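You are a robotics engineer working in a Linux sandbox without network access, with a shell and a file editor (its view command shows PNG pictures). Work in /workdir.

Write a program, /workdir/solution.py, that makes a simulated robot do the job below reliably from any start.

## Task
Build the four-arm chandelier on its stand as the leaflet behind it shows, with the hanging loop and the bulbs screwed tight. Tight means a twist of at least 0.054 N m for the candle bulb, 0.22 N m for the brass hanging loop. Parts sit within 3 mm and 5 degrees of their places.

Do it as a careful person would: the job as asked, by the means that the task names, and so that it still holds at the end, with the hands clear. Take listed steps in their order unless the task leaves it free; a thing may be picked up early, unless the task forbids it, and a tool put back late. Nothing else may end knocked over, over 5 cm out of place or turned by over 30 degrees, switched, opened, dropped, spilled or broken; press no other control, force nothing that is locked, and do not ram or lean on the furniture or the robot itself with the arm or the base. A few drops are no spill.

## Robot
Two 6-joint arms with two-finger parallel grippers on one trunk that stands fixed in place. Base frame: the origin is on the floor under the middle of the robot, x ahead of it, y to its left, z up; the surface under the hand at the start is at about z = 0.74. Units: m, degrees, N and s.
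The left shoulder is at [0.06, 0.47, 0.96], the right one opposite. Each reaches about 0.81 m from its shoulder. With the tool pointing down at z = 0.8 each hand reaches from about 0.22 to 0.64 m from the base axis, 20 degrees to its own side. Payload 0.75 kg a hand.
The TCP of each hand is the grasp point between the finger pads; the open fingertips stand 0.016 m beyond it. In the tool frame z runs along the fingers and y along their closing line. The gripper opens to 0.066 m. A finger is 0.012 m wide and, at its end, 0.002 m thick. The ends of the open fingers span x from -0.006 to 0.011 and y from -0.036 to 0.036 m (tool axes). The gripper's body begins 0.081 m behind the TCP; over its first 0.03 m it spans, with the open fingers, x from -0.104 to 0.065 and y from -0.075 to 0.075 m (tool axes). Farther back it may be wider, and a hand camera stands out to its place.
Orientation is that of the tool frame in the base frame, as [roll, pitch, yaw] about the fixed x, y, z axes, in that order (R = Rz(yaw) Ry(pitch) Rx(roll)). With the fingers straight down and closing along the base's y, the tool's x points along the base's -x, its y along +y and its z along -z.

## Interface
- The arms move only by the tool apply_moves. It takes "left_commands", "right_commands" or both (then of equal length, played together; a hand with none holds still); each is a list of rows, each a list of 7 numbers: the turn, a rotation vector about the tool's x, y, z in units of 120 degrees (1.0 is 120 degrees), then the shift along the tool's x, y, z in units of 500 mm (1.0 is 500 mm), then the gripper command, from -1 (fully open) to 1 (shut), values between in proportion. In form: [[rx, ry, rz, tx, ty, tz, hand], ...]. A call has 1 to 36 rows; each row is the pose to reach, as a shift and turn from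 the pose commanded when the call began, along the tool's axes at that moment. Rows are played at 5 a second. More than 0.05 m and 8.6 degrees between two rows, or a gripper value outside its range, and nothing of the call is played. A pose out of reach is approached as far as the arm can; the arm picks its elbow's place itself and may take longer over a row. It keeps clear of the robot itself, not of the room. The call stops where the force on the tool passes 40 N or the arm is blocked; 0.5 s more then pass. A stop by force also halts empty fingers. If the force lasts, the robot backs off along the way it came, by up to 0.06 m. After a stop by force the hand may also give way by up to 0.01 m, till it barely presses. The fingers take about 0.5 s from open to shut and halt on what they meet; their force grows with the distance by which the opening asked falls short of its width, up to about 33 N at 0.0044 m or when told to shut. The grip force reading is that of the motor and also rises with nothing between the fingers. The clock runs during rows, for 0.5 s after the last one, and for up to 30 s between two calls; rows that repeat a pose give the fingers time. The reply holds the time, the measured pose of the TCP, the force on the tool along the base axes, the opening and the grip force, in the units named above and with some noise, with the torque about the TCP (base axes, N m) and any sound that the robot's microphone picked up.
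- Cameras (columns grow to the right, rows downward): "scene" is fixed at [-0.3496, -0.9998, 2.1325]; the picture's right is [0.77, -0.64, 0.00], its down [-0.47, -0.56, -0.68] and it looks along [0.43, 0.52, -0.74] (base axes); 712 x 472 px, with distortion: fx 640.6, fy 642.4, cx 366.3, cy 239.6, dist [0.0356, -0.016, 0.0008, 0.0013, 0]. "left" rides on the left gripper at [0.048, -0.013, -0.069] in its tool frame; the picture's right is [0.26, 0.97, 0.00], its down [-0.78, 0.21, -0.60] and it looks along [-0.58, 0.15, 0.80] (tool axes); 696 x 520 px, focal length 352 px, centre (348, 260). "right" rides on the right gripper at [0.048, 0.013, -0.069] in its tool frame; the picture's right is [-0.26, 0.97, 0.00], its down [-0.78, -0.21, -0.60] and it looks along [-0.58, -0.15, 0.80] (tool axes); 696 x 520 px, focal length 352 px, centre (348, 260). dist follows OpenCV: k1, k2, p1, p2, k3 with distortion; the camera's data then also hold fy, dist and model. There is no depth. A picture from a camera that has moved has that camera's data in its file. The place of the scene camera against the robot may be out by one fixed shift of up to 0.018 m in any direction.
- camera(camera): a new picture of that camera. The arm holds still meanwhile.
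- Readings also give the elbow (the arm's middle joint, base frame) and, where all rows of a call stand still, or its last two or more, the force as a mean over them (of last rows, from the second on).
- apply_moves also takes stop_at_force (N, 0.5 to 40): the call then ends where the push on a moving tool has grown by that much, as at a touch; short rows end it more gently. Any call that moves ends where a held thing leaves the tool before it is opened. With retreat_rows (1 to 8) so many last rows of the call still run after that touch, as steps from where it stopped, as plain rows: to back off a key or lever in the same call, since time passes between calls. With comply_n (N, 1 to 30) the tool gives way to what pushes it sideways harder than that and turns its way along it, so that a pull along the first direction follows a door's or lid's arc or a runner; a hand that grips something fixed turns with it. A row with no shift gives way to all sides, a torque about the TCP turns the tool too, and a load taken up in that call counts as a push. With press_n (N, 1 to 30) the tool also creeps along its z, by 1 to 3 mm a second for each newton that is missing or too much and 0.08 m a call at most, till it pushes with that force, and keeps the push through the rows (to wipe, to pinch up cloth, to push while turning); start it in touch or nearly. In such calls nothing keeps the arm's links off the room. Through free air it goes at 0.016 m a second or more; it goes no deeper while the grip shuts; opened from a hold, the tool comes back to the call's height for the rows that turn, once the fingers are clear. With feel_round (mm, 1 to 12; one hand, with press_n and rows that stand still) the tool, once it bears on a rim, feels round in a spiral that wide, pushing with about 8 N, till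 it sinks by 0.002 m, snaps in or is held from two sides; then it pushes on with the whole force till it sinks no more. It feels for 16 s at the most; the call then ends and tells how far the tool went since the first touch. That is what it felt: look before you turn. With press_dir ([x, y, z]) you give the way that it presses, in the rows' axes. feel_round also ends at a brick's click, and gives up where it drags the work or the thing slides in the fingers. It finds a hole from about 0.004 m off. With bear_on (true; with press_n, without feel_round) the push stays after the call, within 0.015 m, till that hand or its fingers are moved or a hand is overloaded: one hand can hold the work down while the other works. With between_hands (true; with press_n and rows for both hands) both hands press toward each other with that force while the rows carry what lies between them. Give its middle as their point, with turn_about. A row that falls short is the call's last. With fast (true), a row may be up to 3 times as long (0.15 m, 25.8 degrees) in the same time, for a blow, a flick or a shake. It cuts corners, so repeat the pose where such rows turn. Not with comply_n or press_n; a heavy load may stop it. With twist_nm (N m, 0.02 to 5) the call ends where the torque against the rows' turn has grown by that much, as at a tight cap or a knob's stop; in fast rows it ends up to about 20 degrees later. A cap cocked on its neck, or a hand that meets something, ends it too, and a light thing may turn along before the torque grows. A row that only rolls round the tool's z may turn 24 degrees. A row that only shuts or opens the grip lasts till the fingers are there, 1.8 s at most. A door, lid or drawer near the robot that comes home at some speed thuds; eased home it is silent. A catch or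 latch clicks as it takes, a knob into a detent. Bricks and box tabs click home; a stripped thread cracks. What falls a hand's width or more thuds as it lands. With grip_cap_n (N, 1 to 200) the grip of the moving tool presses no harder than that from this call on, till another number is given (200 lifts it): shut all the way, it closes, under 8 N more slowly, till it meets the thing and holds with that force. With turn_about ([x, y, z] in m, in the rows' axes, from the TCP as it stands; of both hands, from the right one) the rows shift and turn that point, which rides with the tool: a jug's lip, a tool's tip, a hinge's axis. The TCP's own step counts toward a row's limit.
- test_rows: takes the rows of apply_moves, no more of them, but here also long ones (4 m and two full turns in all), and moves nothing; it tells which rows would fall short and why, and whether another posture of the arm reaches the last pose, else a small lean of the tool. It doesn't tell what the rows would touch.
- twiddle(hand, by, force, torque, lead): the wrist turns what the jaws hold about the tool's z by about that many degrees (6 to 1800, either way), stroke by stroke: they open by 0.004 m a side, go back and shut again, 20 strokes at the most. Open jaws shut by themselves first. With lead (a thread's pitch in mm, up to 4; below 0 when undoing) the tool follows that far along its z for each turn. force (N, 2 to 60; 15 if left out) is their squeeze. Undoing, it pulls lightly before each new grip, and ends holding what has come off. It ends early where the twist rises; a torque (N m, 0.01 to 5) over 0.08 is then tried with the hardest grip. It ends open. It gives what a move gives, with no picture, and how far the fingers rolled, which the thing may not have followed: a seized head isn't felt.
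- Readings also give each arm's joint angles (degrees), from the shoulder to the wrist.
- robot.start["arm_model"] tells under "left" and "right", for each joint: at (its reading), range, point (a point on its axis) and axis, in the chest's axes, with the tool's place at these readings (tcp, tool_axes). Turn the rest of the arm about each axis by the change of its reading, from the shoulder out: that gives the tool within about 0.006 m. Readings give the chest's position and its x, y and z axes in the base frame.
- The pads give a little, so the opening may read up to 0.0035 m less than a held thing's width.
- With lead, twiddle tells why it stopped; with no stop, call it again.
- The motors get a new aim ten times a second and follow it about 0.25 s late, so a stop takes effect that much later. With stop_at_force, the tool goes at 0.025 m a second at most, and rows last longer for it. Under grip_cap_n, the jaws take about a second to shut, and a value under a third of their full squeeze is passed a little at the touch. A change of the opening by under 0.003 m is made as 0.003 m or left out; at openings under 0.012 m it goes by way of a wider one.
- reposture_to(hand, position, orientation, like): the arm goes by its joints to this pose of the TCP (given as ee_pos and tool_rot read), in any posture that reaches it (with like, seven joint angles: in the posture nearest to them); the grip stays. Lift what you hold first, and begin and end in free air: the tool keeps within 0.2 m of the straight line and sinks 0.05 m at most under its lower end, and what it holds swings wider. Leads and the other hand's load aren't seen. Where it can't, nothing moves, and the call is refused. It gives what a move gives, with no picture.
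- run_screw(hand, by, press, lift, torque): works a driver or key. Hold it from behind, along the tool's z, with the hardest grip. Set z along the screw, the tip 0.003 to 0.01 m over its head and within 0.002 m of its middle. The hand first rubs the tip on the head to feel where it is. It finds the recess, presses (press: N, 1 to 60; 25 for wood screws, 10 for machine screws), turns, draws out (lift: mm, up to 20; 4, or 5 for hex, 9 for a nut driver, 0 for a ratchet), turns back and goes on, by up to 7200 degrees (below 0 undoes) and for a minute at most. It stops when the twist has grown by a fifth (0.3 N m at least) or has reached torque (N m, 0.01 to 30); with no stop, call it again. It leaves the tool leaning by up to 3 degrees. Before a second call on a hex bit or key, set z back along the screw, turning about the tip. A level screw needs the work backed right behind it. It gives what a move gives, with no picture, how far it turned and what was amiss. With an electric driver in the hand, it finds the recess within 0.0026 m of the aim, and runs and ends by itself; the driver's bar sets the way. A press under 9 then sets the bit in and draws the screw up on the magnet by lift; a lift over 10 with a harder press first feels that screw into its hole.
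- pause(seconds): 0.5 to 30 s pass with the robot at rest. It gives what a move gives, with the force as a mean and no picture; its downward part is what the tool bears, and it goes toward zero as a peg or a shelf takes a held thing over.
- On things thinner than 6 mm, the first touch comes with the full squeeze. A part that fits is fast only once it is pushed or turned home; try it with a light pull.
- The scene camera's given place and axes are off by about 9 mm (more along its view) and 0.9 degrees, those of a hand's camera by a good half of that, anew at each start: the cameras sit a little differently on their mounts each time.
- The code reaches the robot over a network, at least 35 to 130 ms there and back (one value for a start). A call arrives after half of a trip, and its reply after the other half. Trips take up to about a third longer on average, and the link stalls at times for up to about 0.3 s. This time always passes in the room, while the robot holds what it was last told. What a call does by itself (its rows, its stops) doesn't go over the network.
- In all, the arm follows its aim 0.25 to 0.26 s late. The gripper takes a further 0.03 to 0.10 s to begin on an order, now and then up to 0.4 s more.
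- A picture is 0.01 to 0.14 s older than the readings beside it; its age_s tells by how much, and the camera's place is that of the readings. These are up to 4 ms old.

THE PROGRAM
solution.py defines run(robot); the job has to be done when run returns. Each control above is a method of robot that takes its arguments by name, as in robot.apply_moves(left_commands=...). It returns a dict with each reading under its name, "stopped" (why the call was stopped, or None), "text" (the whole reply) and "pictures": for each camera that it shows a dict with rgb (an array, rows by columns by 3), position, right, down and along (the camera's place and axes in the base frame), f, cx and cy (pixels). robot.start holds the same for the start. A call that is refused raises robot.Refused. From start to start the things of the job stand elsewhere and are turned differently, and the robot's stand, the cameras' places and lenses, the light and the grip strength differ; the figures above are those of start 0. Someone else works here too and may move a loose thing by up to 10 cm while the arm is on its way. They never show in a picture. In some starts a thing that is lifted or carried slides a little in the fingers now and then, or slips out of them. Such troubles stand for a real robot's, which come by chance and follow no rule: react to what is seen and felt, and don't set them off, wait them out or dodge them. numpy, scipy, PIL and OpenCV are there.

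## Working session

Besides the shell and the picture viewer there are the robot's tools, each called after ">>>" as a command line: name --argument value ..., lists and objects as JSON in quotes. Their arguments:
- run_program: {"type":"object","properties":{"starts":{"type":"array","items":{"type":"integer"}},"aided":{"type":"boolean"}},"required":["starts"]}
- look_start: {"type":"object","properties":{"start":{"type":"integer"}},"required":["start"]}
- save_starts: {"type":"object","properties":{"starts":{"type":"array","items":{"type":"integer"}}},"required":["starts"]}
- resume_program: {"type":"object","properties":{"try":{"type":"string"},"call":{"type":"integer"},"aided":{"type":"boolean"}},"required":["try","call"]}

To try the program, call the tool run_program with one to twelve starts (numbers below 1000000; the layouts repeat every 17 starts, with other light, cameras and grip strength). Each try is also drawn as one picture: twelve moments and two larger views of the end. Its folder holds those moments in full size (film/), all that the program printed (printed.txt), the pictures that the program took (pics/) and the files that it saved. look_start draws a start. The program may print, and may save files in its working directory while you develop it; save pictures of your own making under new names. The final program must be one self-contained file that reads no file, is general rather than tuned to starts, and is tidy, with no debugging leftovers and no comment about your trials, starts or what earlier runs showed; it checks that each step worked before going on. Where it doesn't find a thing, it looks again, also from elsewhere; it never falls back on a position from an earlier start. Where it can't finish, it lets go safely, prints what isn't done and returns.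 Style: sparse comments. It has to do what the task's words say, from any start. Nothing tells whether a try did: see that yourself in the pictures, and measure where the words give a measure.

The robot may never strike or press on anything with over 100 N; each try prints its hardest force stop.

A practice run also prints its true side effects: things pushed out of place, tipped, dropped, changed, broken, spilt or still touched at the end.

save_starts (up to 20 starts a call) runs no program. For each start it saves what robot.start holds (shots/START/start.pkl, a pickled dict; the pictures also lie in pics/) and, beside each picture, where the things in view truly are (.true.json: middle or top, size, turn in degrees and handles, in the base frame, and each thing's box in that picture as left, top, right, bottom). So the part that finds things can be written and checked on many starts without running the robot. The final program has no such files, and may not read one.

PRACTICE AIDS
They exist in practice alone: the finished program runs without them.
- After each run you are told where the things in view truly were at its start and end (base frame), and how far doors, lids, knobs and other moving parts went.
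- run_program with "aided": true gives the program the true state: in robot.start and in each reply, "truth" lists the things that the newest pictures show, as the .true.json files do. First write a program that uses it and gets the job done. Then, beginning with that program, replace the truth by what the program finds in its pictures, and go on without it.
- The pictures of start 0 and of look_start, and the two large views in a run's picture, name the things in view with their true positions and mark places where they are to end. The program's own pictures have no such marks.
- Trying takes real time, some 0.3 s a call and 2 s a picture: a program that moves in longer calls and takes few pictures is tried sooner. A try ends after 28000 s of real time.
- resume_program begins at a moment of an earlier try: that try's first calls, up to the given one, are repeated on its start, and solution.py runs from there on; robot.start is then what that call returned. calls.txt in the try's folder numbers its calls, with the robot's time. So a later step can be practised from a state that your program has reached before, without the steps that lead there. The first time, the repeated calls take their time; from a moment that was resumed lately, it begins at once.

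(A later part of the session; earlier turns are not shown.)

View /workdir/tmp/m.jpg

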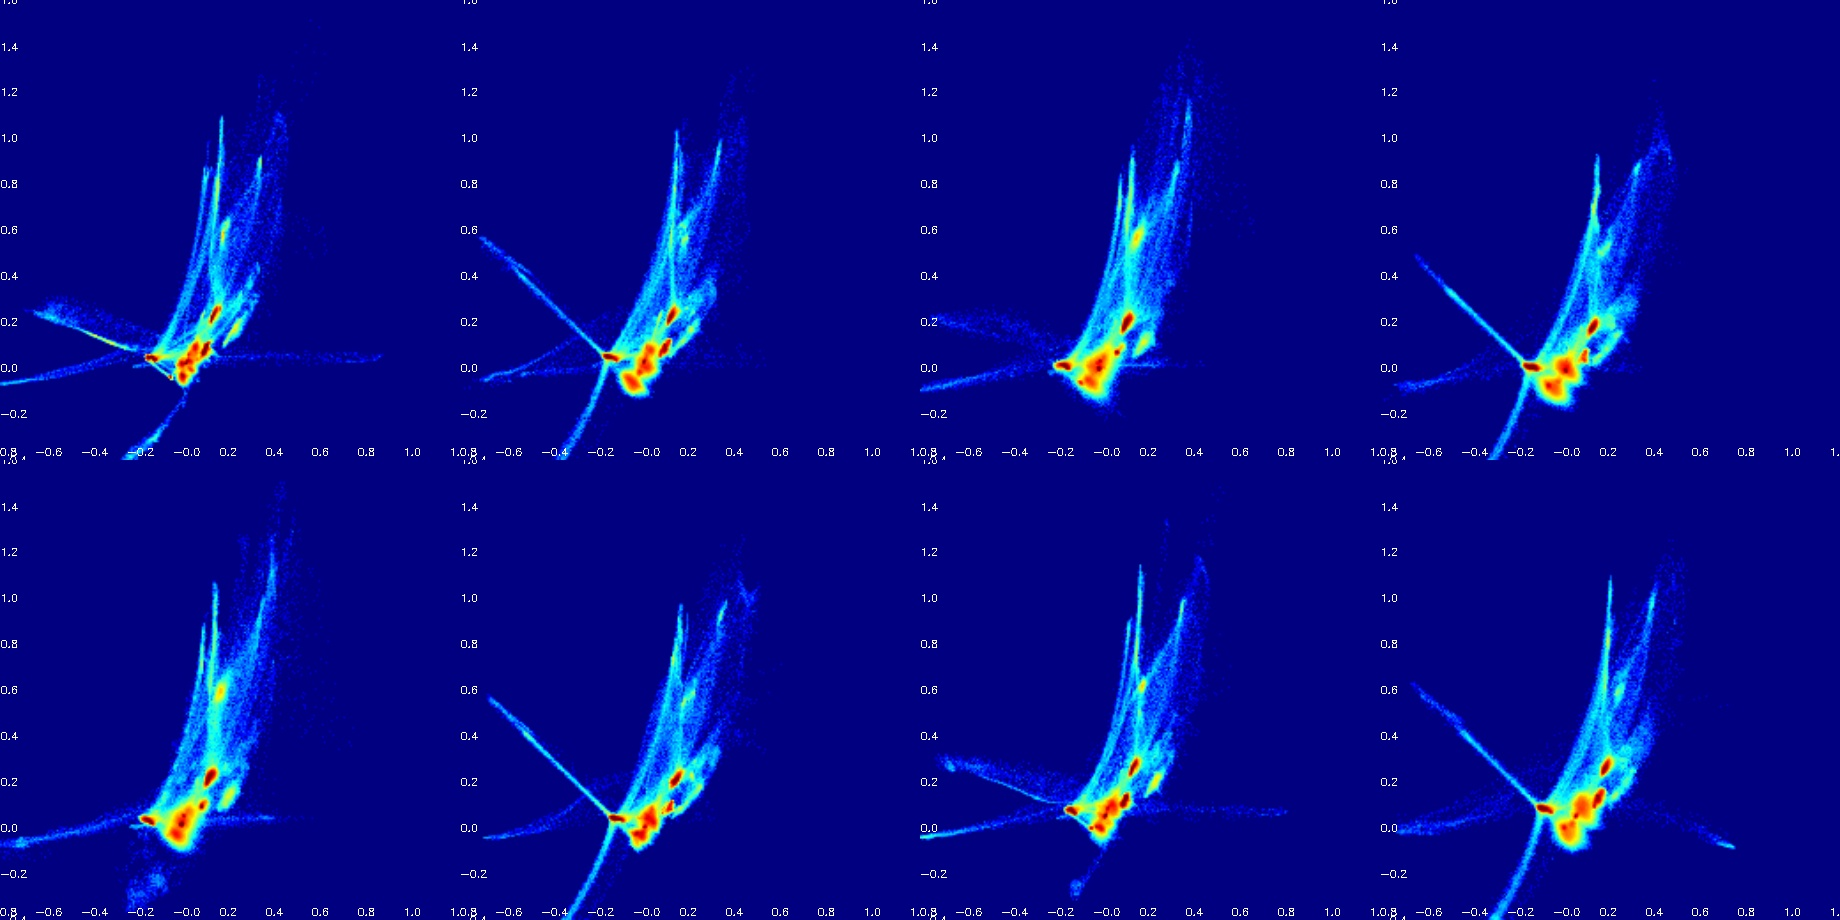

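```bash
cd /workdir; wc -l dev/*.py; cat dev/s00_head.py dev/s10_solids.py dev/s15_parts.py
```

```text
  113 dev/ba.py
   44 dev/base0.py
   31 dev/base1.py
   69 dev/devrun.py
   27 dev/devtools.py
    5 dev/lib.py
   18 dev/mont.py
   84 dev/s00_head.py
  168 dev/s10_solids.py
   54 dev/s15_parts.py
   33 dev/s20_kin.py
   95 dev/s30_pic.py
  300 dev/s40_world.py
   90 dev/s60_hand.py
   57 dev/shapes_dev.py
 1188 total
"""Assembles the four-arm chandelier with two arms and their hand cameras."""
import cv2
import numpy as np
from scipy import ndimage
from scipy.interpolate import CubicSpline
from scipy.spatial import ConvexHull, cKDTree
from scipy.spatial.transform import Rotation

MM = 0.001
DEG = np.pi / 180
UP = np.array([0.0, 0.0, 1.0])


# ---------------------------------------------------------------- poses

def rx(a):
    c, s = np.cos(a * DEG), np.sin(a * DEG)
    return np.array([[1, 0, 0], [0, c, -s], [0, s, c]])


def ry(a):
    c, s = np.cos(a * DEG), np.sin(a * DEG)
    return np.array([[c, 0, s], [0, 1, 0], [-s, 0, c]])


def rz(a):
    c, s = np.cos(a * DEG), np.sin(a * DEG)
    return np.array([[c, -s, 0], [s, c, 0], [0, 0, 1]])


def turn(vector):
    return cv2.Rodrigues(np.asarray(vector, float))[0]


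def turn_vector(R):
    return Rotation.from_matrix(R).as_rotvec()


def pose(p=(0, 0, 0), R=np.eye(3)):
    T = np.eye(4)
    T[:3, :3], T[:3, 3] = R, p
    return T


def inv(T):
    return pose(-T[:3, :3].T @ T[:3, 3], T[:3, :3].T)


def apply(T, points):
    return points @ T[:3, :3].T + T[:3, 3]


def nudged(T, twist):
    """T shifted by twist[:3] and turned about its own origin by twist[3:]."""
    return pose(T[:3, 3] + twist[:3], turn(twist[3:]) @ T[:3, :3])


def shifted(T, shift):
    return pose(T[:3, 3] + shift, T[:3, :3])


def twist_between(A, B):
    return np.r_[B[:3, 3] - A[:3, 3], turn_vector(B[:3, :3] @ A[:3, :3].T)]


def norm(v):
    return np.sqrt((v * v).sum(-1))


def unit(v):
    return v / np.maximum(norm(v), 1e-12)[..., None]


def heading(v):
    return np.arctan2(v[1], v[0]) / DEG


def wrap(angle, period=360.0):
    return (angle + period / 2) % period - period / 2


def lean(T):
    return np.arccos(np.clip(T[2, 2], -1, 1)) / DEG


# ---------------------------------------------------------------- solids

class Solid:
    """Surface points with normals; a point with a tangent lies on a sharp edge."""

    def __init__(self):
        self.points, self.normals, self.tangents = (np.zeros((0, 3)) for _ in range(3))
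        self.links = np.zeros((0, 2), int)

    def add_sheet(self, points, normals):
        ids = len(self.points) + np.arange(points[..., 0].size).reshape(points.shape[:2])
        around = np.c_[ids.ravel(), np.roll(ids, 1, 1).ravel()]
        along = np.c_[ids[1:].ravel(), ids[:-1].ravel()]
        self.links = np.vstack([self.links, around, along])
        self.add_edge(points.reshape(-1, 3), normals.reshape(-1, 3), 0)

    def add_edge(self, points, normals, tangents):
        self.points = np.vstack([self.points, points])
        self.normals = np.vstack([self.normals, np.broadcast_to(normals, points.shape)])
        self.tangents = np.vstack([self.tangents, np.broadcast_to(tangents, points.shape)])


class Lathe(Solid):
    """A profile of (radius, height) in mm, from below outward and up, turned about z."""
    CELL, MARGIN = 0.25 * MM, 40 * MM

    def __init__(self, *strokes, at=(0, 0, 0), hidden=()):
        super().__init__()
        self.at = np.array(at) * MM
        curves = [self.curve(np.array(s, float) * MM) for s in strokes]
        self.outline = np.vstack([c[0] for c in curves])
        for k, (line, normal) in enumerate(curves):
            if np.ptp(line[:, 1]) > 0.5 * MM and line[:, 0].max() > 0:
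                ring = self.ring(48)
                self.add_sheet(self.spun(line, ring) + self.at, self.spun(normal, ring))
            following = curves[(k + 1) % len(curves)][1][0]
            if line[-1, 0] > MM and normal[-1] @ following < 0.9 and k not in hidden:
                ring = self.ring(int(line[-1, 0] * 6500) + 16)
                self.add_edge(self.spun(line[-1:], ring)[0] + self.at,
                              self.spun(unit(normal[-1:] + following), ring)[0], np.cross(UP, ring))
        self.table = None

    @staticmethod
    def curve(knots):
        s = np.r_[0, np.cumsum(norm(np.diff(knots, axis=0)))]
        t = np.linspace(0, s[-1], int(s[-1] / MM) + 2)
        spline = CubicSpline(s, knots)
        return spline(t), unit(spline(t, 1))[:, ::-1] * [1, -1]

    @staticmethod
    def ring(count):
        a = np.arange(count) * 2 * np.pi / count
        return np.c_[np.cos(a), np.sin(a), 0 * a]

    @staticmethod
    def spun(line, ring):
        return line[:, None, :1] * ring + line[:, None, 1:] * UP

    def distance(self, X):
        if self.table is None:
            self.low = np.array([self.outline[:, 0].max(), 0]) * -1 + [0, self.outline[:, 1].min()] - self.MARGIN
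            size = ((self.outline.max(0) + self.MARGIN - self.low) / self.CELL).astype(int)
            inside = np.zeros(size[::-1], np.uint8)
            for mirror in (1, -1):
                corners = (self.outline * [mirror, 1] - self.low) / self.CELL
                cv2.fillPoly(inside, [np.round(corners).astype(np.int32)], 1)
            outer, inner = (cv2.distanceTransform(m, cv2.DIST_L2, 5) for m in (1 - inside, inside))
            self.table = (outer - inner + 0.5).T * self.CELL
        X = X - self.at
        return lookup(self.table, self.low, self.CELL, np.hypot(X[..., 0], X[..., 1]), X[..., 2])


class Tube(Solid):
    """A round bar bent through (x, z) points in mm."""
    CELL, MARGIN = 0.5 * MM, 40 * MM

    def __init__(self, knots, radius):
        super().__init__()
        self.radius = radius * MM
        self.line, across = Lathe.curve(np.array(knots, float) * MM)
        ring = Lathe.ring(20)
        normals = np.insert(across, 1, 0, 1)[:, None] * ring[:, :1] + ring[:, 1:2] * [0, 1, 0]
        self.add_sheet(np.insert(self.line, 1, 0, 1)[:, None] + normals * self.radius, normals)
        self.table = None

    def distance(self, X):
        if self.table is None:
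            self.low = self.line.min(0) - self.MARGIN
            size = ((self.line.max(0) + self.MARGIN - self.low) / self.CELL).astype(int)
            grid = np.indices(size).transpose(1, 2, 0) * self.CELL + self.low
            self.table = cKDTree(self.line).query(grid)[0]
        return np.hypot(lookup(self.table, self.low, self.CELL, X[..., 0], X[..., 2]), X[..., 1]) - self.radius


class Box(Solid):
    """A box between two corners in mm; a flat one is only an outline drawn on a surface."""

    def __init__(self, low, high, yaw=0.0, step=1.0, hollow=False):
        super().__init__()
        low, high = np.array(low) * MM, np.array(high) * MM
        self.middle, self.half, self.R = (low + high) / 2, (high - low) / 2, rz(yaw)
        self.flat = self.half[2] == 0
        for axis in range(2 if self.flat else 3):
            count = int(2 * self.half[axis] / (step * MM)) + 1
            along = ((np.arange(count) + 0.5) / count * 2 - 1)[:, None] * self.half * np.eye(3)[axis]
            for signs in ((1, 1), (-1, 1), (1, -1), (-1, -1))[:2 if self.flat else 4]:
                side = np.insert(signs, axis, 0)
                normal = unit(side * [1.0, 1.0, 0.0 if self.flat else 1.0]) * (-1 if hollow else 1)
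                self.add_edge((self.middle + side * self.half + along) @ self.R.T, self.R @ normal, self.R[:, axis])

    def distance(self, X):
        if self.flat:
            return np.ones(X.shape[:-1])
        d = np.abs(X @ self.R - self.middle) - self.half
        return norm(np.maximum(d, 0)) + np.minimum(d.max(-1), 0)


class Wedge(Solid):
    """A tapering bar between two rectangles (x0, x1, y0, y1, z) in mm; only its outline shows."""

    def __init__(self, *ends):
        super().__init__()
        base, tip = (np.array([(a, c, z), (b, c, z), (b, d, z), (a, d, z)]) * MM for a, b, c, d, z in ends)
        rims = [np.linspace(c, np.roll(c, -1, 0), 6).transpose(1, 0, 2).reshape(-1, 3) for c in (base, tip)]
        faces = unit(np.cross(np.roll(base, -1, 0) - base, tip - base)).repeat(6, 0)
        self.add_sheet(np.vstack([np.linspace(*rims, 24), [rims[1]]]), np.vstack([[faces] * 24, [faces * 0 + UP]]))

    def distance(self, X):
        return np.ones(X.shape[:-1])


def lookup(table, low, cell, a, b):
    i, j = (a - low[0]) / cell, (b - low[1]) / cell
    ic, jc = np.clip(i, 0, table.shape[0] - 1), np.clip(j, 0, table.shape[1] - 1)
    near = table[(ic + 0.5).astype(int), (jc + 0.5).astype(int)]
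    beyond = np.hypot(i - ic, j - jc) * cell
    return np.where(beyond > 0, np.hypot(near, beyond), near)


class Shape:
    def __init__(self, *solids):
        self.solids = solids
        self.points, self.normals, self.tangents = (
            np.vstack([getattr(s, name) for s in solids]) for name in ("points", "normals", "tangents"))
        starts = np.cumsum([0] + [len(s.points) for s in solids])
        self.links = np.vstack([s.links + k for s, k in zip(solids, starts)])
        self.sharp = np.flatnonzero(norm(self.tangents) > 0)
        self.low, self.high = self.points.min(0), self.points.max(0)
        self.middle = (self.low + self.high) / 2
        self.reach = norm(self.points - self.middle).max()

    def distance(self, X):
        return np.min([s.distance(X) for s in self.solids], axis=0)

    def contour(self, eye):
        """Points of the outline and of sharp edges as seen from eye, with normals across the view."""
        facing = ((eye - self.points) * self.normals).sum(1)
        i, j = self.links[facing[self.links[:, 0]] * facing[self.links[:, 1]] < 0].T
        w = (facing[i] / (facing[i] - facing[j]))[:, None]
        smooth = self.points[i] * (1 - w) + self.points[j] * w
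        across = np.cross(self.tangents[self.sharp], unit(eye - self.points[self.sharp]))
        clear = norm(across) > 0.3
        k, across = self.sharp[clear], unit(across[clear])
        across *= np.where((across * self.normals[k]).sum(1) < 0, -1, 1)[:, None]
        return (np.vstack([smooth, self.points[k]]),
                np.vstack([unit(self.normals[i] * (1 - w) + self.normals[j] * w), across]))



# ---------------------------------------------------------------- the parts, in mm, each standing on z = 0

def chain(*corners):
    return list(zip(corners, corners[1:]))


def post(radius, height, at):
    return Lathe(*chain((0, 0), (radius, 0), (radius, height), (0, height)), at=at)


def bush(inner, outer, height, at=(0, 0, 0)):
    return Lathe(*chain((inner, 0), (outer, 0), (outer, height), (inner, height), (inner, 0)), at=at)


COLUMNS = (-112.5, -37.5, 37.5, 112.5)
SHAPES = {
    "tray": Shape(
        Box((-159, -390, -12), (159, 390, 0), step=3),
        *[Box((x - 10.5, 343, 0), (x + 10.5, 377, 17)) for x in COLUMNS],
        *[post(4.6, 7, (x, 185, 0)) for x in COLUMNS],
        *[post(9.4, 10.2, (x, -265, 0)) for x in COLUMNS],
        *[bush(7.6, 18, 14.5, (x, -335.3, 0)) for x in COLUMNS]),
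    "body": Shape(
        Lathe(*chain((0, 0), (76, 0), (76, 14)), [(76, 14), (75, 16.5), (72.5, 17.5)],
              *chain((72.5, 17.5), (17.4, 17.5), (11, 35.5)), [(11, 35.5), (30, 45), (46.1, 62.8)],
              *chain((46.1, 62.8), (46.1, 87.4), (4.8, 87.4), (4.8, 192), (3, 194), (0, 194)), hidden=(0, 3, 4, 7, 8)),
        *[Box((20, -3.9, 87.4), (38, 3.9, 87.4), yaw, hollow=True) for yaw in (0, 90, 180, 270)]),
    "arm": Shape(
        Box((-9.1, -4.2, 0), (9.1, 4.2, 23.5)),
        Tube([(2.5, 22), (4.2, 30.1), (7.6, 40.1), (20.6, 48.2), (32.4, 42.6), (40.8, 29.9), (48.6, 14.8),
              (63.1, 4.1), (78.5, 5.8), (89.7, 18), (91.1, 36)], 3.7),
        Lathe(*chain((0, 35.5), (14.3, 35.5), (14.3, 37.6), (9, 37.6), (9, 81.4), (8.4, 82.9), (7.5, 82.9),
                     (7.5, 65), (0, 65)), at=(91.1, 0, 0), hidden=(3, 4, 7))),
    "plate": Shape(Lathe(*chain((5.3, 0), (26.4, 0), (26.4, 7.6)), [(26.4, 7.6), (16, 10.3), (5.3, 12)],
                         [(5.3, 12), (5.3, 0)])),
    "baluster": Shape(Lathe([(5, 0), (9, 0)], [(9, 0), (17.4, 7), (22.8, 18), (20.9, 29), (15, 42), (10.4, 52)],
                            *chain((10.4, 52), (5, 52), (5, 0)))),
    "bead": Shape(Lathe([(4.9, 0), (8.2, 0)], [(8.2, 0), (14.15, 6), (16.8, 15), (14.15, 24), (8.2, 30)],
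                        *chain((8.2, 30), (4.9, 30), (4.9, 0)), hidden=(0, 1))),
    "loop": Shape(
        Lathe(*chain((0, 0), (13, 0), (13, 12)), [(13, 12), (8.9, 15.8), (0, 17)], hidden=(1,)),
        Tube([(14.8 * np.sin(a), 32.3 - 14.8 * np.cos(a)) for a in np.linspace(0, 2 * np.pi, 13)], 3.5)),
    "pan": Shape(Lathe(*chain((10.4, 0), (14.1, 0), (27.3, 6.5), (27.3, 15), (25.8, 15), (25.8, 7.5), (10.4, 3),
                              (10.4, 0)), hidden=(0, 4))),
    "sleeve": Shape(bush(10.2, 13.55, 40)),
    "bulb": Shape(Lathe(*chain((0, 0), (6.8, 0), (6.8, 18.2), (7.8, 18.2)),
                        [(7.8, 18.2), (11.3, 29), (16.2, 41), (17.9, 54), (15.7, 68), (11, 81), (5.4, 91), (0, 96.7)],
                        hidden=(1,))),
}
FINGERTIP = Shape(Wedge((-8.7, 12.9, 1.55, 10.1, -6), (-1.5, 8.3, -0.25, 1.25, 15.8)))
TABLE, TRAY = 0.740, 0.752
COUNTS = {"body": 1, "arm": 4, "plate": 1, "baluster": 1, "bead": 1, "loop": 1, "pan": 4, "sleeve": 4, "bulb": 4}
```

```bash
cd /workdir; cat dev/s20_kin.py dev/s30_pic.py dev/s60_hand.py
```

```text
# ---------------------------------------------------------------- the arm's geometry

SHOULDER = {"left": np.array([0.06, 0.47, 0.96]), "right": np.array([0.06, -0.47, 0.96])}
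MIRROR = {"left": -1.0, "right": 1.0}
UPPER_ARM, FOREARM, HAND = np.array([0.0595, 0.0, 0.3]), 0.3, 0.1997
DOWN = np.diag([-1.0, 1.0, -1.0])
OPEN = 0.066


def forward(side, q):
    m = MIRROR[side]
    upper = rz(m * q[0]) @ ry(q[1])
    fore = upper @ ry(q[2])
    R = fore @ rz(m * q[3]) @ ry(q[4]) @ rz(m * q[5])
    return pose(SHOULDER[side] + upper @ UPPER_ARM + fore[:, 2] * FOREARM + R[:, 2] * HAND, R)


def inverse(side, T):
    """Joint angles for a pose of the tool, or None if it is out of reach."""
    m, upper = MIRROR[side], norm(UPPER_ARM)
    wrist = T[:3, 3] - T[:3, 2] * HAND - SHOULDER[side]
    cosine = (wrist @ wrist - upper ** 2 - FOREARM ** 2) / (2 * upper * FOREARM)
    if cosine > 0.999:
        return None
    bend, crank = np.arccos(cosine), np.arctan2(UPPER_ARM[0], UPPER_ARM[2])
    swing = heading(wrist)
    pitch = (np.arctan2(np.hypot(*wrist[:2]), wrist[2]) - crank
             - np.arctan2(FOREARM * np.sin(bend), upper + FOREARM * cosine)) / DEG
    elbow = (bend + crank) / DEG
    M = (rz(swing) @ ry(pitch + elbow)).T @ T[:3, :3]
    return np.array([m * swing, pitch, elbow, m * heading(M[:, 2]), lean(M), m * heading([-M[2, 0], M[2, 1]])])


# ---------------------------------------------------------------- pictures

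def finger_distance(X, width):
    """Distance from points in the tool frame to the two wedge-shaped fingers."""
    back = 0.016 - X[..., 2]
    across = np.abs(X[..., 1]) - width / 2
    thick = np.minimum(0.0013 + 0.41 * back, 0.024)
    ahead = X[..., 0] - np.minimum(0.0083 + 0.21 * back + 0.5 * (back - 0.035).clip(0), 0.03)
    behind = -X[..., 0] - np.minimum(0.0015 + 0.33 * back, 0.026)
    return np.max([-back, -across, (across - thick) * 0.93, ahead * 0.9, behind * 0.95], axis=0)


class Picture:
    def __init__(self, data):
        self.rgb = data["rgb"]
        self.f, self.centre = data["f"], np.array([data["cx"], data["cy"]]) - 0.5
        self.size = np.array(self.rgb.shape[1::-1])
        image = cv2.GaussianBlur(self.rgb.astype(np.float32), (0, 0), 0.7)
        r, g, b = image.transpose(2, 0, 1)
        self.channels = np.dstack([(r + g + b) / 3, 1.2 * (r - g), 1.2 * ((r + g) / 2 - b)])
        self.gap_maps = None

    def gaps(self, u, normal):
        """Distance in pixels to the nearest edge that runs across each normal."""
        if self.gap_maps is None:
            gain = 1 / np.sqrt(self.channels[..., :1] + 25) / 8
            dx, dy = (cv2.Sobel(self.channels, cv2.CV_32F, *d) * gain for d in ((1, 0), (0, 1)))
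            xx, xy, yy = (dx * dx).sum(2), (dx * dy).sum(2), (dy * dy).sum(2)
            angle, strength = np.arctan2(2 * xy, xx - yy) / 2, np.sqrt(xx + yy) * 100
            edges = cv2.Canny((strength * np.cos(angle)).astype(np.int16), (strength * np.sin(angle)).astype(np.int16),
                              30, 55, L2gradient=True) > 0
            self.gap_maps = np.array([cv2.distanceTransform(
                (~edges | (np.abs(wrap(angle / DEG - 15 * k, 180)) > 17)).astype(np.uint8), cv2.DIST_L2, 3)
                for k in range(12)])
        bins = np.round(np.arctan2(normal[..., 1], normal[..., 0]) / DEG / 15).astype(int) % 12
        at = (np.clip(u, 0, self.size - 1) + 0.5).astype(int)
        return np.where(self.holds(u, 0), self.gap_maps[bins, at[..., 1], at[..., 0]], 99)

    def project(self, camera, X):
        Y = (X - camera[:3, 3]) @ camera[:3, :3]
        return Y[..., :2] / np.maximum(Y[..., 2:], 1e-3) * self.f + self.centre, Y[..., 2]

    def holds(self, u, margin=4):
        return ((u > margin) & (u < self.size - 1 - margin)).all(-1)

    def sample(self, image, u):
        u = u.astype(np.float32)
        return cv2.remap(image, u[..., 0], u[..., 1], cv2.INTER_LINEAR, borderMode=cv2.BORDER_REPLICATE)

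    def edges_near(self, u, normal, width):
        """Offset and weight of the best edge along each normal, within about width pixels."""
        radius = int(max(3, np.ceil(2.5 * width)))
        steps = np.arange(-2 * radius - 2, 2 * radius + 3) / 2
        line = u[:, None] + steps[:, None] * normal[:, None]
        side = normal[:, None, ::-1] * [1, -1]
        colour = sum(self.sample(self.channels, line + k * side) for k in (-1.5, 0, 1.5)) / 3
        strength = norm(colour[:, 4:] - colour[:, :-4]) / np.sqrt(colour[:, 2:-2, 0].clip(0) + 25) / 2
        before, here, after, steps = strength[:, :-2], strength[:, 1:-1], strength[:, 2:], steps[3:-3]
        merit = ((here >= after) & (here > before)) * np.minimum(here, 3) * np.exp(-0.5 * (steps / width) ** 2)
        best = np.arange(len(u)), merit.argmax(1)
        found = (merit[best] > 0) & self.holds(u, 2)
        between = (after - before)[best] / np.maximum((2 * here - before - after)[best], 1e-6) / 4
        return steps[best[1]] + between * found, np.clip(here[best] - 0.25, 0, 1) * found


def hidden(points, eye, blockers):
    """Marches from each point to the eye; blockers are distance functions."""
    span = norm(eye - points)
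    way = (eye - points) / span[:, None]
    gone = np.full(len(points), 1.2 * MM)
    blocked = np.zeros(len(points), bool)
    active = np.arange(len(points))
    for step in range(40):
        X = points[active] + way[active] * gone[active, None]
        d = np.min([distance(X) for distance in blockers], axis=0)
        blocked[active] = d < -0.35 * MM
        gone[active] += np.maximum(d, (0.8 + 0.1 * step) * MM)
        active = active[~blocked[active] & (gone[active] < span[active] - 0.01)]
        if not len(active):
            break
    return blocked


def spaced(u, normal, cell):
    """Indices that keep one point per cell and direction."""
    direction = np.round(np.arctan2(normal[:, 1], normal[:, 0]) / (np.pi / 2)).astype(int) % 4
    cells = (u // cell).astype(int)
    return np.unique((cells[:, 0] * 1000 + cells[:, 1]) * 4 + direction, return_index=True)[1]


def placed(shape, T):
    back = inv(T)
    return lambda X: shape.distance(apply(back, X))



# ---------------------------------------------------------------- moving a hand

def floats(values):
    return np.asarray(values, float).tolist()


def rpy(T):
    return floats(Rotation.from_matrix(T[:3, :3]).as_euler("xyz", degrees=True))


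class Hand(Limb):
    """Friction holds a joint until its command leads by lead[0] (going down in angle) or lead[1] (going up)."""
    GIVE = np.array([0.05, 0.08, 0.15, 0.2, 0.2, 0.2])
    LEARN = np.array([0.5, 0.8, 0.5, 0.3, 0.4, 0.3])

    def __init__(self, robot, belief, side):
        super().__init__(belief, side)
        self.robot, self.asked = robot, OPEN
        self.lead = np.array([[-0.13, -2.25, -0.75, -0.05, -0.15, -0.1], [0.13, -0.15, -0.1, 0.05, 0.15, 0.1]])
        self.take(robot.start)
        self.command = forward(side, self.q + self.lead.mean(0))
        self.exact = False

    def take(self, reply):
        R = Rotation.from_euler("xyz", reply[self.side + "_tool_rot"], degrees=True).as_matrix()
        q = inverse(self.side, pose(reply[self.side + "_ee_pos"], R))
        self.q = np.delete(reply[self.side + "_joint angles"], 2) if q is None else q
        self.width, self.reply = reply[self.side + "_width"], reply
        return reply

    def lose_command(self):
        self.command, self.exact = forward(self.side, self.q + self.lead.mean(0)), False

    def anchor(self):
        """Makes the commanded pose known again; for free air."""
        q = self.q + self.lead.mean(0)
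        T = forward(self.side, q)
        self.take(self.robot.reposture_to(hand=self.side, position=floats(T[:3, 3]), orientation=rpy(T),
                                          like=floats(np.insert(q, 2, 0))))
        self.command, self.exact = T, True

    def play(self, poses, **options):
        """Commands a series of poses; False if the robot stopped before their end."""
        for first in range(0, len(poses), 36):
            steps = [inv(self.command) @ T for T in poses[first:first + 36]]
            rows = [floats([*turn_vector(T[:3, :3]) / DEG / 120, *T[:3, 3] / 0.5, 1 - 2 * self.asked / OPEN])
                    for T in steps]
            reply = self.take(self.robot.apply_moves(**{self.side + "_commands": rows}, **options))
            self.command = poses[first:first + 36][-1]
            if reply["stopped"]:
                self.command = forward(self.side, self.q)
                return False
        return True

    def follow(self, path, learn=True, **options):
        """Runs through joint angles so that the joints, not their commands, arrive."""
        previous, way = self.q, np.zeros(6)
        commands = []
        for q in path:
            change = q - previous
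            way = np.clip(way + change / self.GIVE, -1, 1)
            commands.append(q + self.lead.mean(0) + way * (self.lead[1] - self.lead[0]) / 2)
            previous = q
        done = self.play([forward(self.side, q) for q in commands + commands[-1:]], **options)
        if done and learn:
            miss = np.clip(path[-1] - self.q, -0.4, 0.4)
            self.lead += miss * np.array([1 - way, 1 + way]).clip(0.5, 2) / 2 * self.LEARN
        return done

    def between(self, a, b, step=0.02):
        span = twist_between(forward(self.side, a), forward(self.side, b))
        count = max(norm(span[:3]) / step, norm(span[3:]) / DEG / 5.5, np.abs(b - a).max() / 5)
        return list(np.linspace(a, b, int(count) + 2)[1:])

    def line(self, start, goal, step):
        span = twist_between(start, goal)
        count = int(max(norm(span[:3]) / step, norm(span[3:]) / DEG / 3)) + 1
        return [self.joints_for(nudged(start, span * (k + 1) / count)) for k in range(count)]

    def slide(self, T, step=0.008, **options):
        return self.follow(self.line(self.pose(), T, step), **options)

    def jaws(self, width, **options):
        self.asked = float(np.clip(width, 0, OPEN))
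        self.play([self.command] * 4, **options)

    def look(self):
        return View(self, self.robot.camera(camera=self.side)["pictures"][self.side])
```

```bash
cd /workdir; cat dev/s40_world.py
```

```text
# ---------------------------------------------------------------- estimation

def spread(shift, angle):
    """Standard deviations of a twist from mm and degrees, each one number or three."""
    return np.r_[np.broadcast_to(shift, 3) * MM, np.broadcast_to(angle, 3) * DEG]


def about(point, R=np.eye(3)):
    """Maps a twist about a point, along axes R, to the same motion about the base's origin."""
    return np.block([[R, np.cross(point, R, axisb=0, axisc=0)], [np.zeros((3, 3)), R]])


class Belief:
    """One Gaussian over the errors of both arms and the poses of all things."""
    SIZE = 200

    def __init__(self):
        self.cov = np.zeros((self.SIZE, self.SIZE))
        self.members = []

    def join(self, member, count):
        first = sum(len(m.ids) for m in self.members)
        self.members.append(member)
        return np.arange(first, first + count)

    def blur(self, ids, deviations, keep=1.0):
        self.cov[ids] *= keep
        self.cov[:, ids] *= keep
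        self.cov[ids, ids] += np.square(deviations)

    def saved(self):
        return [m.value for m in self.members]

    def move(self, saved, change):
        for member, value in zip(self.members, saved):
            member.value = member.changed(value, change[member.ids])


class Thing:
    """A pose in the frame of its parent: the base (None), a hand or another thing."""
    changed = staticmethod(nudged)

    def __init__(self, belief, kind):
        self.belief, self.kind, self.shape = belief, kind, SHAPES[kind]
        self.ids = belief.join(self, 6)
        self.parent, self.value = None, np.eye(4)
        self.known = self.fitted = False

    def put(self, T, deviations, parent=None):
        self.parent, self.value, self.known = parent, T, True
        self.belief.blur(self.ids, deviations, keep=0)

    def pose(self):
        return self.parent.pose() @ self.value if self.parent else self.value

    def jacobian(self):
        J = self.parent.jacobian().copy() if self.parent else np.zeros((6, Belief.SIZE))
        J[:, self.ids] = about(self.pose()[:3, 3], self.parent.pose()[:3, :3] if self.parent else np.eye(3))
        return J

    def attach(self, parent):
        """Changes the parent and keeps both the pose and what is known about it."""
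        T, J = self.pose(), self.jacobian()
        self.parent, self.value = parent, inv(parent.pose()) @ T if parent else T
        new = self.jacobian()
        own = new[:, self.ids].copy()
        new[:, self.ids] = 0
        A = np.eye(Belief.SIZE)
        A[self.ids] = np.linalg.solve(own, J - new)
        self.belief.cov = A @ self.belief.cov @ A.T

    def middle(self):
        return apply(self.pose(), self.shape.middle)


class Limb:
    """Where a hand truly is: offsets of the joints, the base and the camera, and a slack that fades as it moves."""
    changed = staticmethod(np.add)
    SLACK = spread(0.5, 0.1)
    PRIOR = np.r_[0.8, 0.8, 0.8, 3.0, 2.0, 1.5, spread((5, 4, 3), 0.4), spread(5, 0.25), SLACK]

    def __init__(self, belief, side):
        self.belief, self.side = belief, side
        self.ids, self.value = belief.join(self, 24), np.zeros(24)
        belief.blur(self.ids, self.PRIOR)
        self.mount = pose((0.0477, 0.0126 * MIRROR[side], -0.0694), rz(90 + 14.85 * MIRROR[side]) @ rx(-36.6))
        self.q, self.width, self.q_seen = np.zeros(6), OPEN, np.zeros(6)
        self.cached = None, None

    def base(self, value):
        return nudged(pose(SHOULDER[self.side]), value[6:12]) @ pose(-SHOULDER[self.side])

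    def pose(self, q=None, value=None):
        q, value = self.q if q is None else q, self.value if value is None else value
        return nudged(self.base(value) @ forward(self.side, q + value[:6]), value[18:])

    def joints_for(self, T):
        q = inverse(self.side, inv(self.base(self.value)) @ nudged(T, -self.value[18:]))
        return None if q is None else q - self.value[:6]

    def camera(self, q=None):
        return self.pose(q) @ self.lens()

    def lens(self):
        return nudged(self.mount, self.value[12:18])

    def jacobian(self):
        if not np.array_equal(self.cached[0], self.q):
            T, J = self.pose(), np.zeros((6, Belief.SIZE))
            J[:, self.ids] = about(T[:3, 3]) @ np.array(
                [twist_between(T, self.pose(value=self.value + step)) for step in np.eye(24) * 1e-4]).T / 1e-4
            self.cached = self.q, J
        return self.cached[1]

    def camera_jacobian(self):
        J = self.jacobian().copy()
        J[:, self.ids[12:18]] = about(self.camera()[:3, 3], self.pose()[:3, :3])
        return J

    def fade(self):
        keep = np.exp(-norm(self.q - self.q_seen) / 25 - 0.02)
        self.value = np.r_[self.value[:18], self.value[18:] * keep]
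        self.belief.blur(self.ids[18:], self.SLACK * np.sqrt(1 - keep ** 2), keep)
        self.belief.blur(self.ids[:18], self.PRIOR[:18] * 0.006)
        self.q_seen = self.q


class Finger:
    kind, shape = "finger", FINGERTIP

    def __init__(self, hand, sign):
        self.hand, self.sign = hand, sign

    def pose(self):
        return self.hand.pose() @ pose((0, self.sign * self.hand.width / 2, 0), np.diag([1, self.sign, 1]))

    def jacobian(self):
        return self.hand.jacobian()


class View(Picture):
    def __init__(self, hand, data):
        super().__init__(data)
        axes = Rotation.from_matrix(np.array([data["right"], data["down"], data["along"]]).T).as_matrix()
        self.hand, self.width = hand, hand.width
        self.q = inverse(hand.side, pose(data["position"], axes) @ inv(hand.mount))

    def camera(self):
        return self.hand.camera(self.q)

    def fingers(self):
        back = inv(self.hand.pose(self.q))
        return lambda X: finger_distance(apply(back, X), self.width) - 0.8 * MM


class Outline:
    """The visible edges of a shape in one view, kept in the shape's own frame."""

    def __init__(self, view, shape, T, others, cell=4):
        self.view = view
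        camera = view.camera()
        eye = camera[:3, 3]
        self.points, self.normals = shape.contour(apply(inv(T), eye))
        X, u, n, _ = self.seen(camera, T)
        inside = np.flatnonzero(view.holds(u) & ((X - eye) @ camera[:3, 2] > 0.02))
        keep = inside[spaced(u[inside], n[inside], cell)]
        self.whole = len(keep) * len(u) / max(len(inside), 1)
        if len(keep):
            rays = X[keep] - eye
            blockers = [] if shape is FINGERTIP else [view.fingers(), placed(shape, T)]
            for other in others:
                to = other.middle() - eye
                if (norm(rays * np.clip(rays @ to / (rays * rays).sum(1), 0, 1)[:, None] - to) < other.shape.reach).any():
                    blockers.append(placed(other.shape, other.pose()))
            keep = keep[~hidden(X[keep], eye, blockers)] if blockers else keep
        self.points, self.normals = self.points[keep], self.normals[keep]

    def __len__(self):
        return len(self.points)

    def seen(self, camera, T):
        """Points, pixels, normals in the picture, and how far each edge moves per twist of the shape."""
        X, M = apply(T, self.points), self.normals @ T[:3, :3].T
        u, depth = self.view.project(camera, X)
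        across = M @ camera[:3, :2]
        slope = M * (self.view.f / np.maximum(depth, 0.01) / np.maximum(norm(across), 0.1))[:, None]
        return X, u, unit(across), np.hstack([slope, np.cross(X, slope)])

    def measure(self, camera, T, width):
        """Rows, offsets and weights of the edges found within about width pixels."""
        _, u, n, rows = self.seen(camera, T)
        offsets, weights = self.view.edges_near(u, n, width)
        noise = 0.35 ** 2 + (0.12 * MM * norm(rows[:, :3])) ** 2 + (width - 1) ** 2 / 4
        weights = weights / (1 + (1.5 * offsets / width) ** 2) ** 2 / noise
        return rows, offsets, weights / (3 + len(u) / 60)

    def support(self, camera, T):
        """The share of the outline that lies on edges of the picture."""
        _, u, n, rows = self.seen(camera, T)
        offsets, weights = self.view.edges_near(u, n, 1.5)
        width = np.hypot(0.9, 0.25 * MM * norm(rows[:, :3]))
        return np.mean(np.minimum(2 * weights, 1) * np.exp(-0.5 * (offsets / width) ** 2))


def search(view, camera, X, n, cov, extra=None, count=500):
    """The twist, drawn from cov, that lays the points X best on edges; a cross-entropy search."""
    rng = np.random.default_rng(0)
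    pick = rng.permutation(len(X))[:200]
    X, n = X[pick], n[pick]
    scales, axes = np.linalg.eigh(cov)
    basis = axes * np.sqrt(scales.clip(0))
    mean, root = np.zeros(6), np.eye(6) * 1.2
    for _ in range(8):
        draws = mean + rng.normal(size=(count, 6)) @ root.T
        draws[0] = mean
        twists = draws @ basis.T
        centre = X.mean(0)
        shifts = twists[:, :3] + np.cross(twists[:, 3:], centre) + centre
        turns = Rotation.from_rotvec(twists[:, 3:]).as_matrix().transpose(0, 2, 1)
        u = view.project(camera, (X - centre) @ turns + shifts[:, None])[0]
        width = np.clip(0.45 * np.median(norm(u.std(0))), 1.5, 12)
        score = np.exp(-0.5 * (view.gaps(u, n) / width) ** 2).mean(1) - 0.003 * (draws ** 2).sum(1)
        if extra:
            score += extra(lambda Y: view.project(camera, (Y - centre) @ turns + shifts[:, None])[0])
        best = draws[np.argsort(-score)[:count // 35]]
        mean, root = best[:4].mean(0), np.linalg.cholesky(0.8 * np.cov(best.T) + 0.15 * root @ root.T)
    return basis @ mean


class World:
    def __init__(self):
        self.belief = Belief()
        self.tray = Thing(self.belief, "tray")
        self.parts = [Thing(self.belief, kind) for kind, count in COUNTS.items() for _ in range(count)]
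        self.body = self.parts[0]

    def things(self, *but):
        return [t for t in [self.tray] + self.parts if t.known and t not in but]

    def absorb(self, view, extra=None):
        """Corrects the belief by one picture; gives the support of each thing that shows in it."""
        hand, belief = view.hand, self.belief
        hand.q, hand.width = view.q, view.width
        hand.fade()
        saved, change = belief.saved(), np.zeros(Belief.SIZE)
        cov = belief.cov.copy()
        things = self.things()
        if hand.width > 0.06:
            things += [Finger(hand, 1), Finger(hand, -1)]

        def outline(thing):
            others = [] if thing.kind == "finger" else self.things(thing)
            return Outline(view, thing.shape, thing.pose(), others)

        outlines = {t: o for t in things for o in [outline(t)] if len(o) >= 10}
        relative = {t: t.jacobian() - hand.camera_jacobian() for t in things}

        def doubt(thing):
            rows = outlines[thing].seen(hand.camera(), thing.pose())[3]
            return np.sqrt(np.mean((rows @ relative[thing] @ cov @ relative[thing].T * rows).sum(1)))

        def align(group, extra=None):
            nonlocal change, cov
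            J = relative[group[0]]
            X, n = (np.vstack(v) for v in zip(*[outlines[t].seen(hand.camera(), t.pose())[:3:2] for t in group]))
            S = J @ cov @ J.T
            twist = search(view, hand.camera(), X, n, S, extra, 3000 if extra else 500)
            gain = cov @ J.T @ np.linalg.pinv(S, 1e-12)
            change, cov = change + gain @ twist, cov - 0.999 * gain @ J @ cov
            belief.move(saved, change)

        fingers = [t for t in outlines if t.kind == "finger"]
        steady = [t for t in outlines if t.kind != "finger" and t.parent is not hand
                  and np.trace(cov[np.ix_(t.ids[:3], t.ids[:3])]) < (2 * MM) ** 2 or t is self.tray]
        for group, hint in [(fingers, None), (steady, extra)] + [([t], None) for t in outlines if t not in fingers + steady]:
            if group and max(map(doubt, group)) > 2.5:
                align(group, hint)
                outlines.update({t: o for t in group for o in [outline(t)] if len(o) >= 10})

        used = dict(outlines)
        for width in (3, 2.5, 2, 1.5, 1.3, 1.3):
            camera = hand.camera()
            H, b = np.zeros_like(cov), np.zeros(Belief.SIZE)
            for thing, edges in used.items():
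                rows, offsets, weights = edges.measure(camera, thing.pose(), width)
                J = relative[thing]
                information = rows.T @ (rows * weights[:, None])
                H += J.T @ information @ J
                b += J.T @ (rows.T @ (weights * offsets) + information @ J @ change)
            cov = np.linalg.solve(np.eye(Belief.SIZE) + belief.cov @ H, belief.cov)
            change = cov @ b
            belief.move(saved, change)
            if width < 2:
                support = {t: o.support(hand.camera(), t.pose()) for t, o in outlines.items()}
                used = {t: o for t, o in outlines.items() if support[t] > 0.3}
        belief.cov = (cov + cov.T) / 2
        view.outlines = outlines
        return {t: s for t, s in support.items() if len(outlines[t]) > 25}
```

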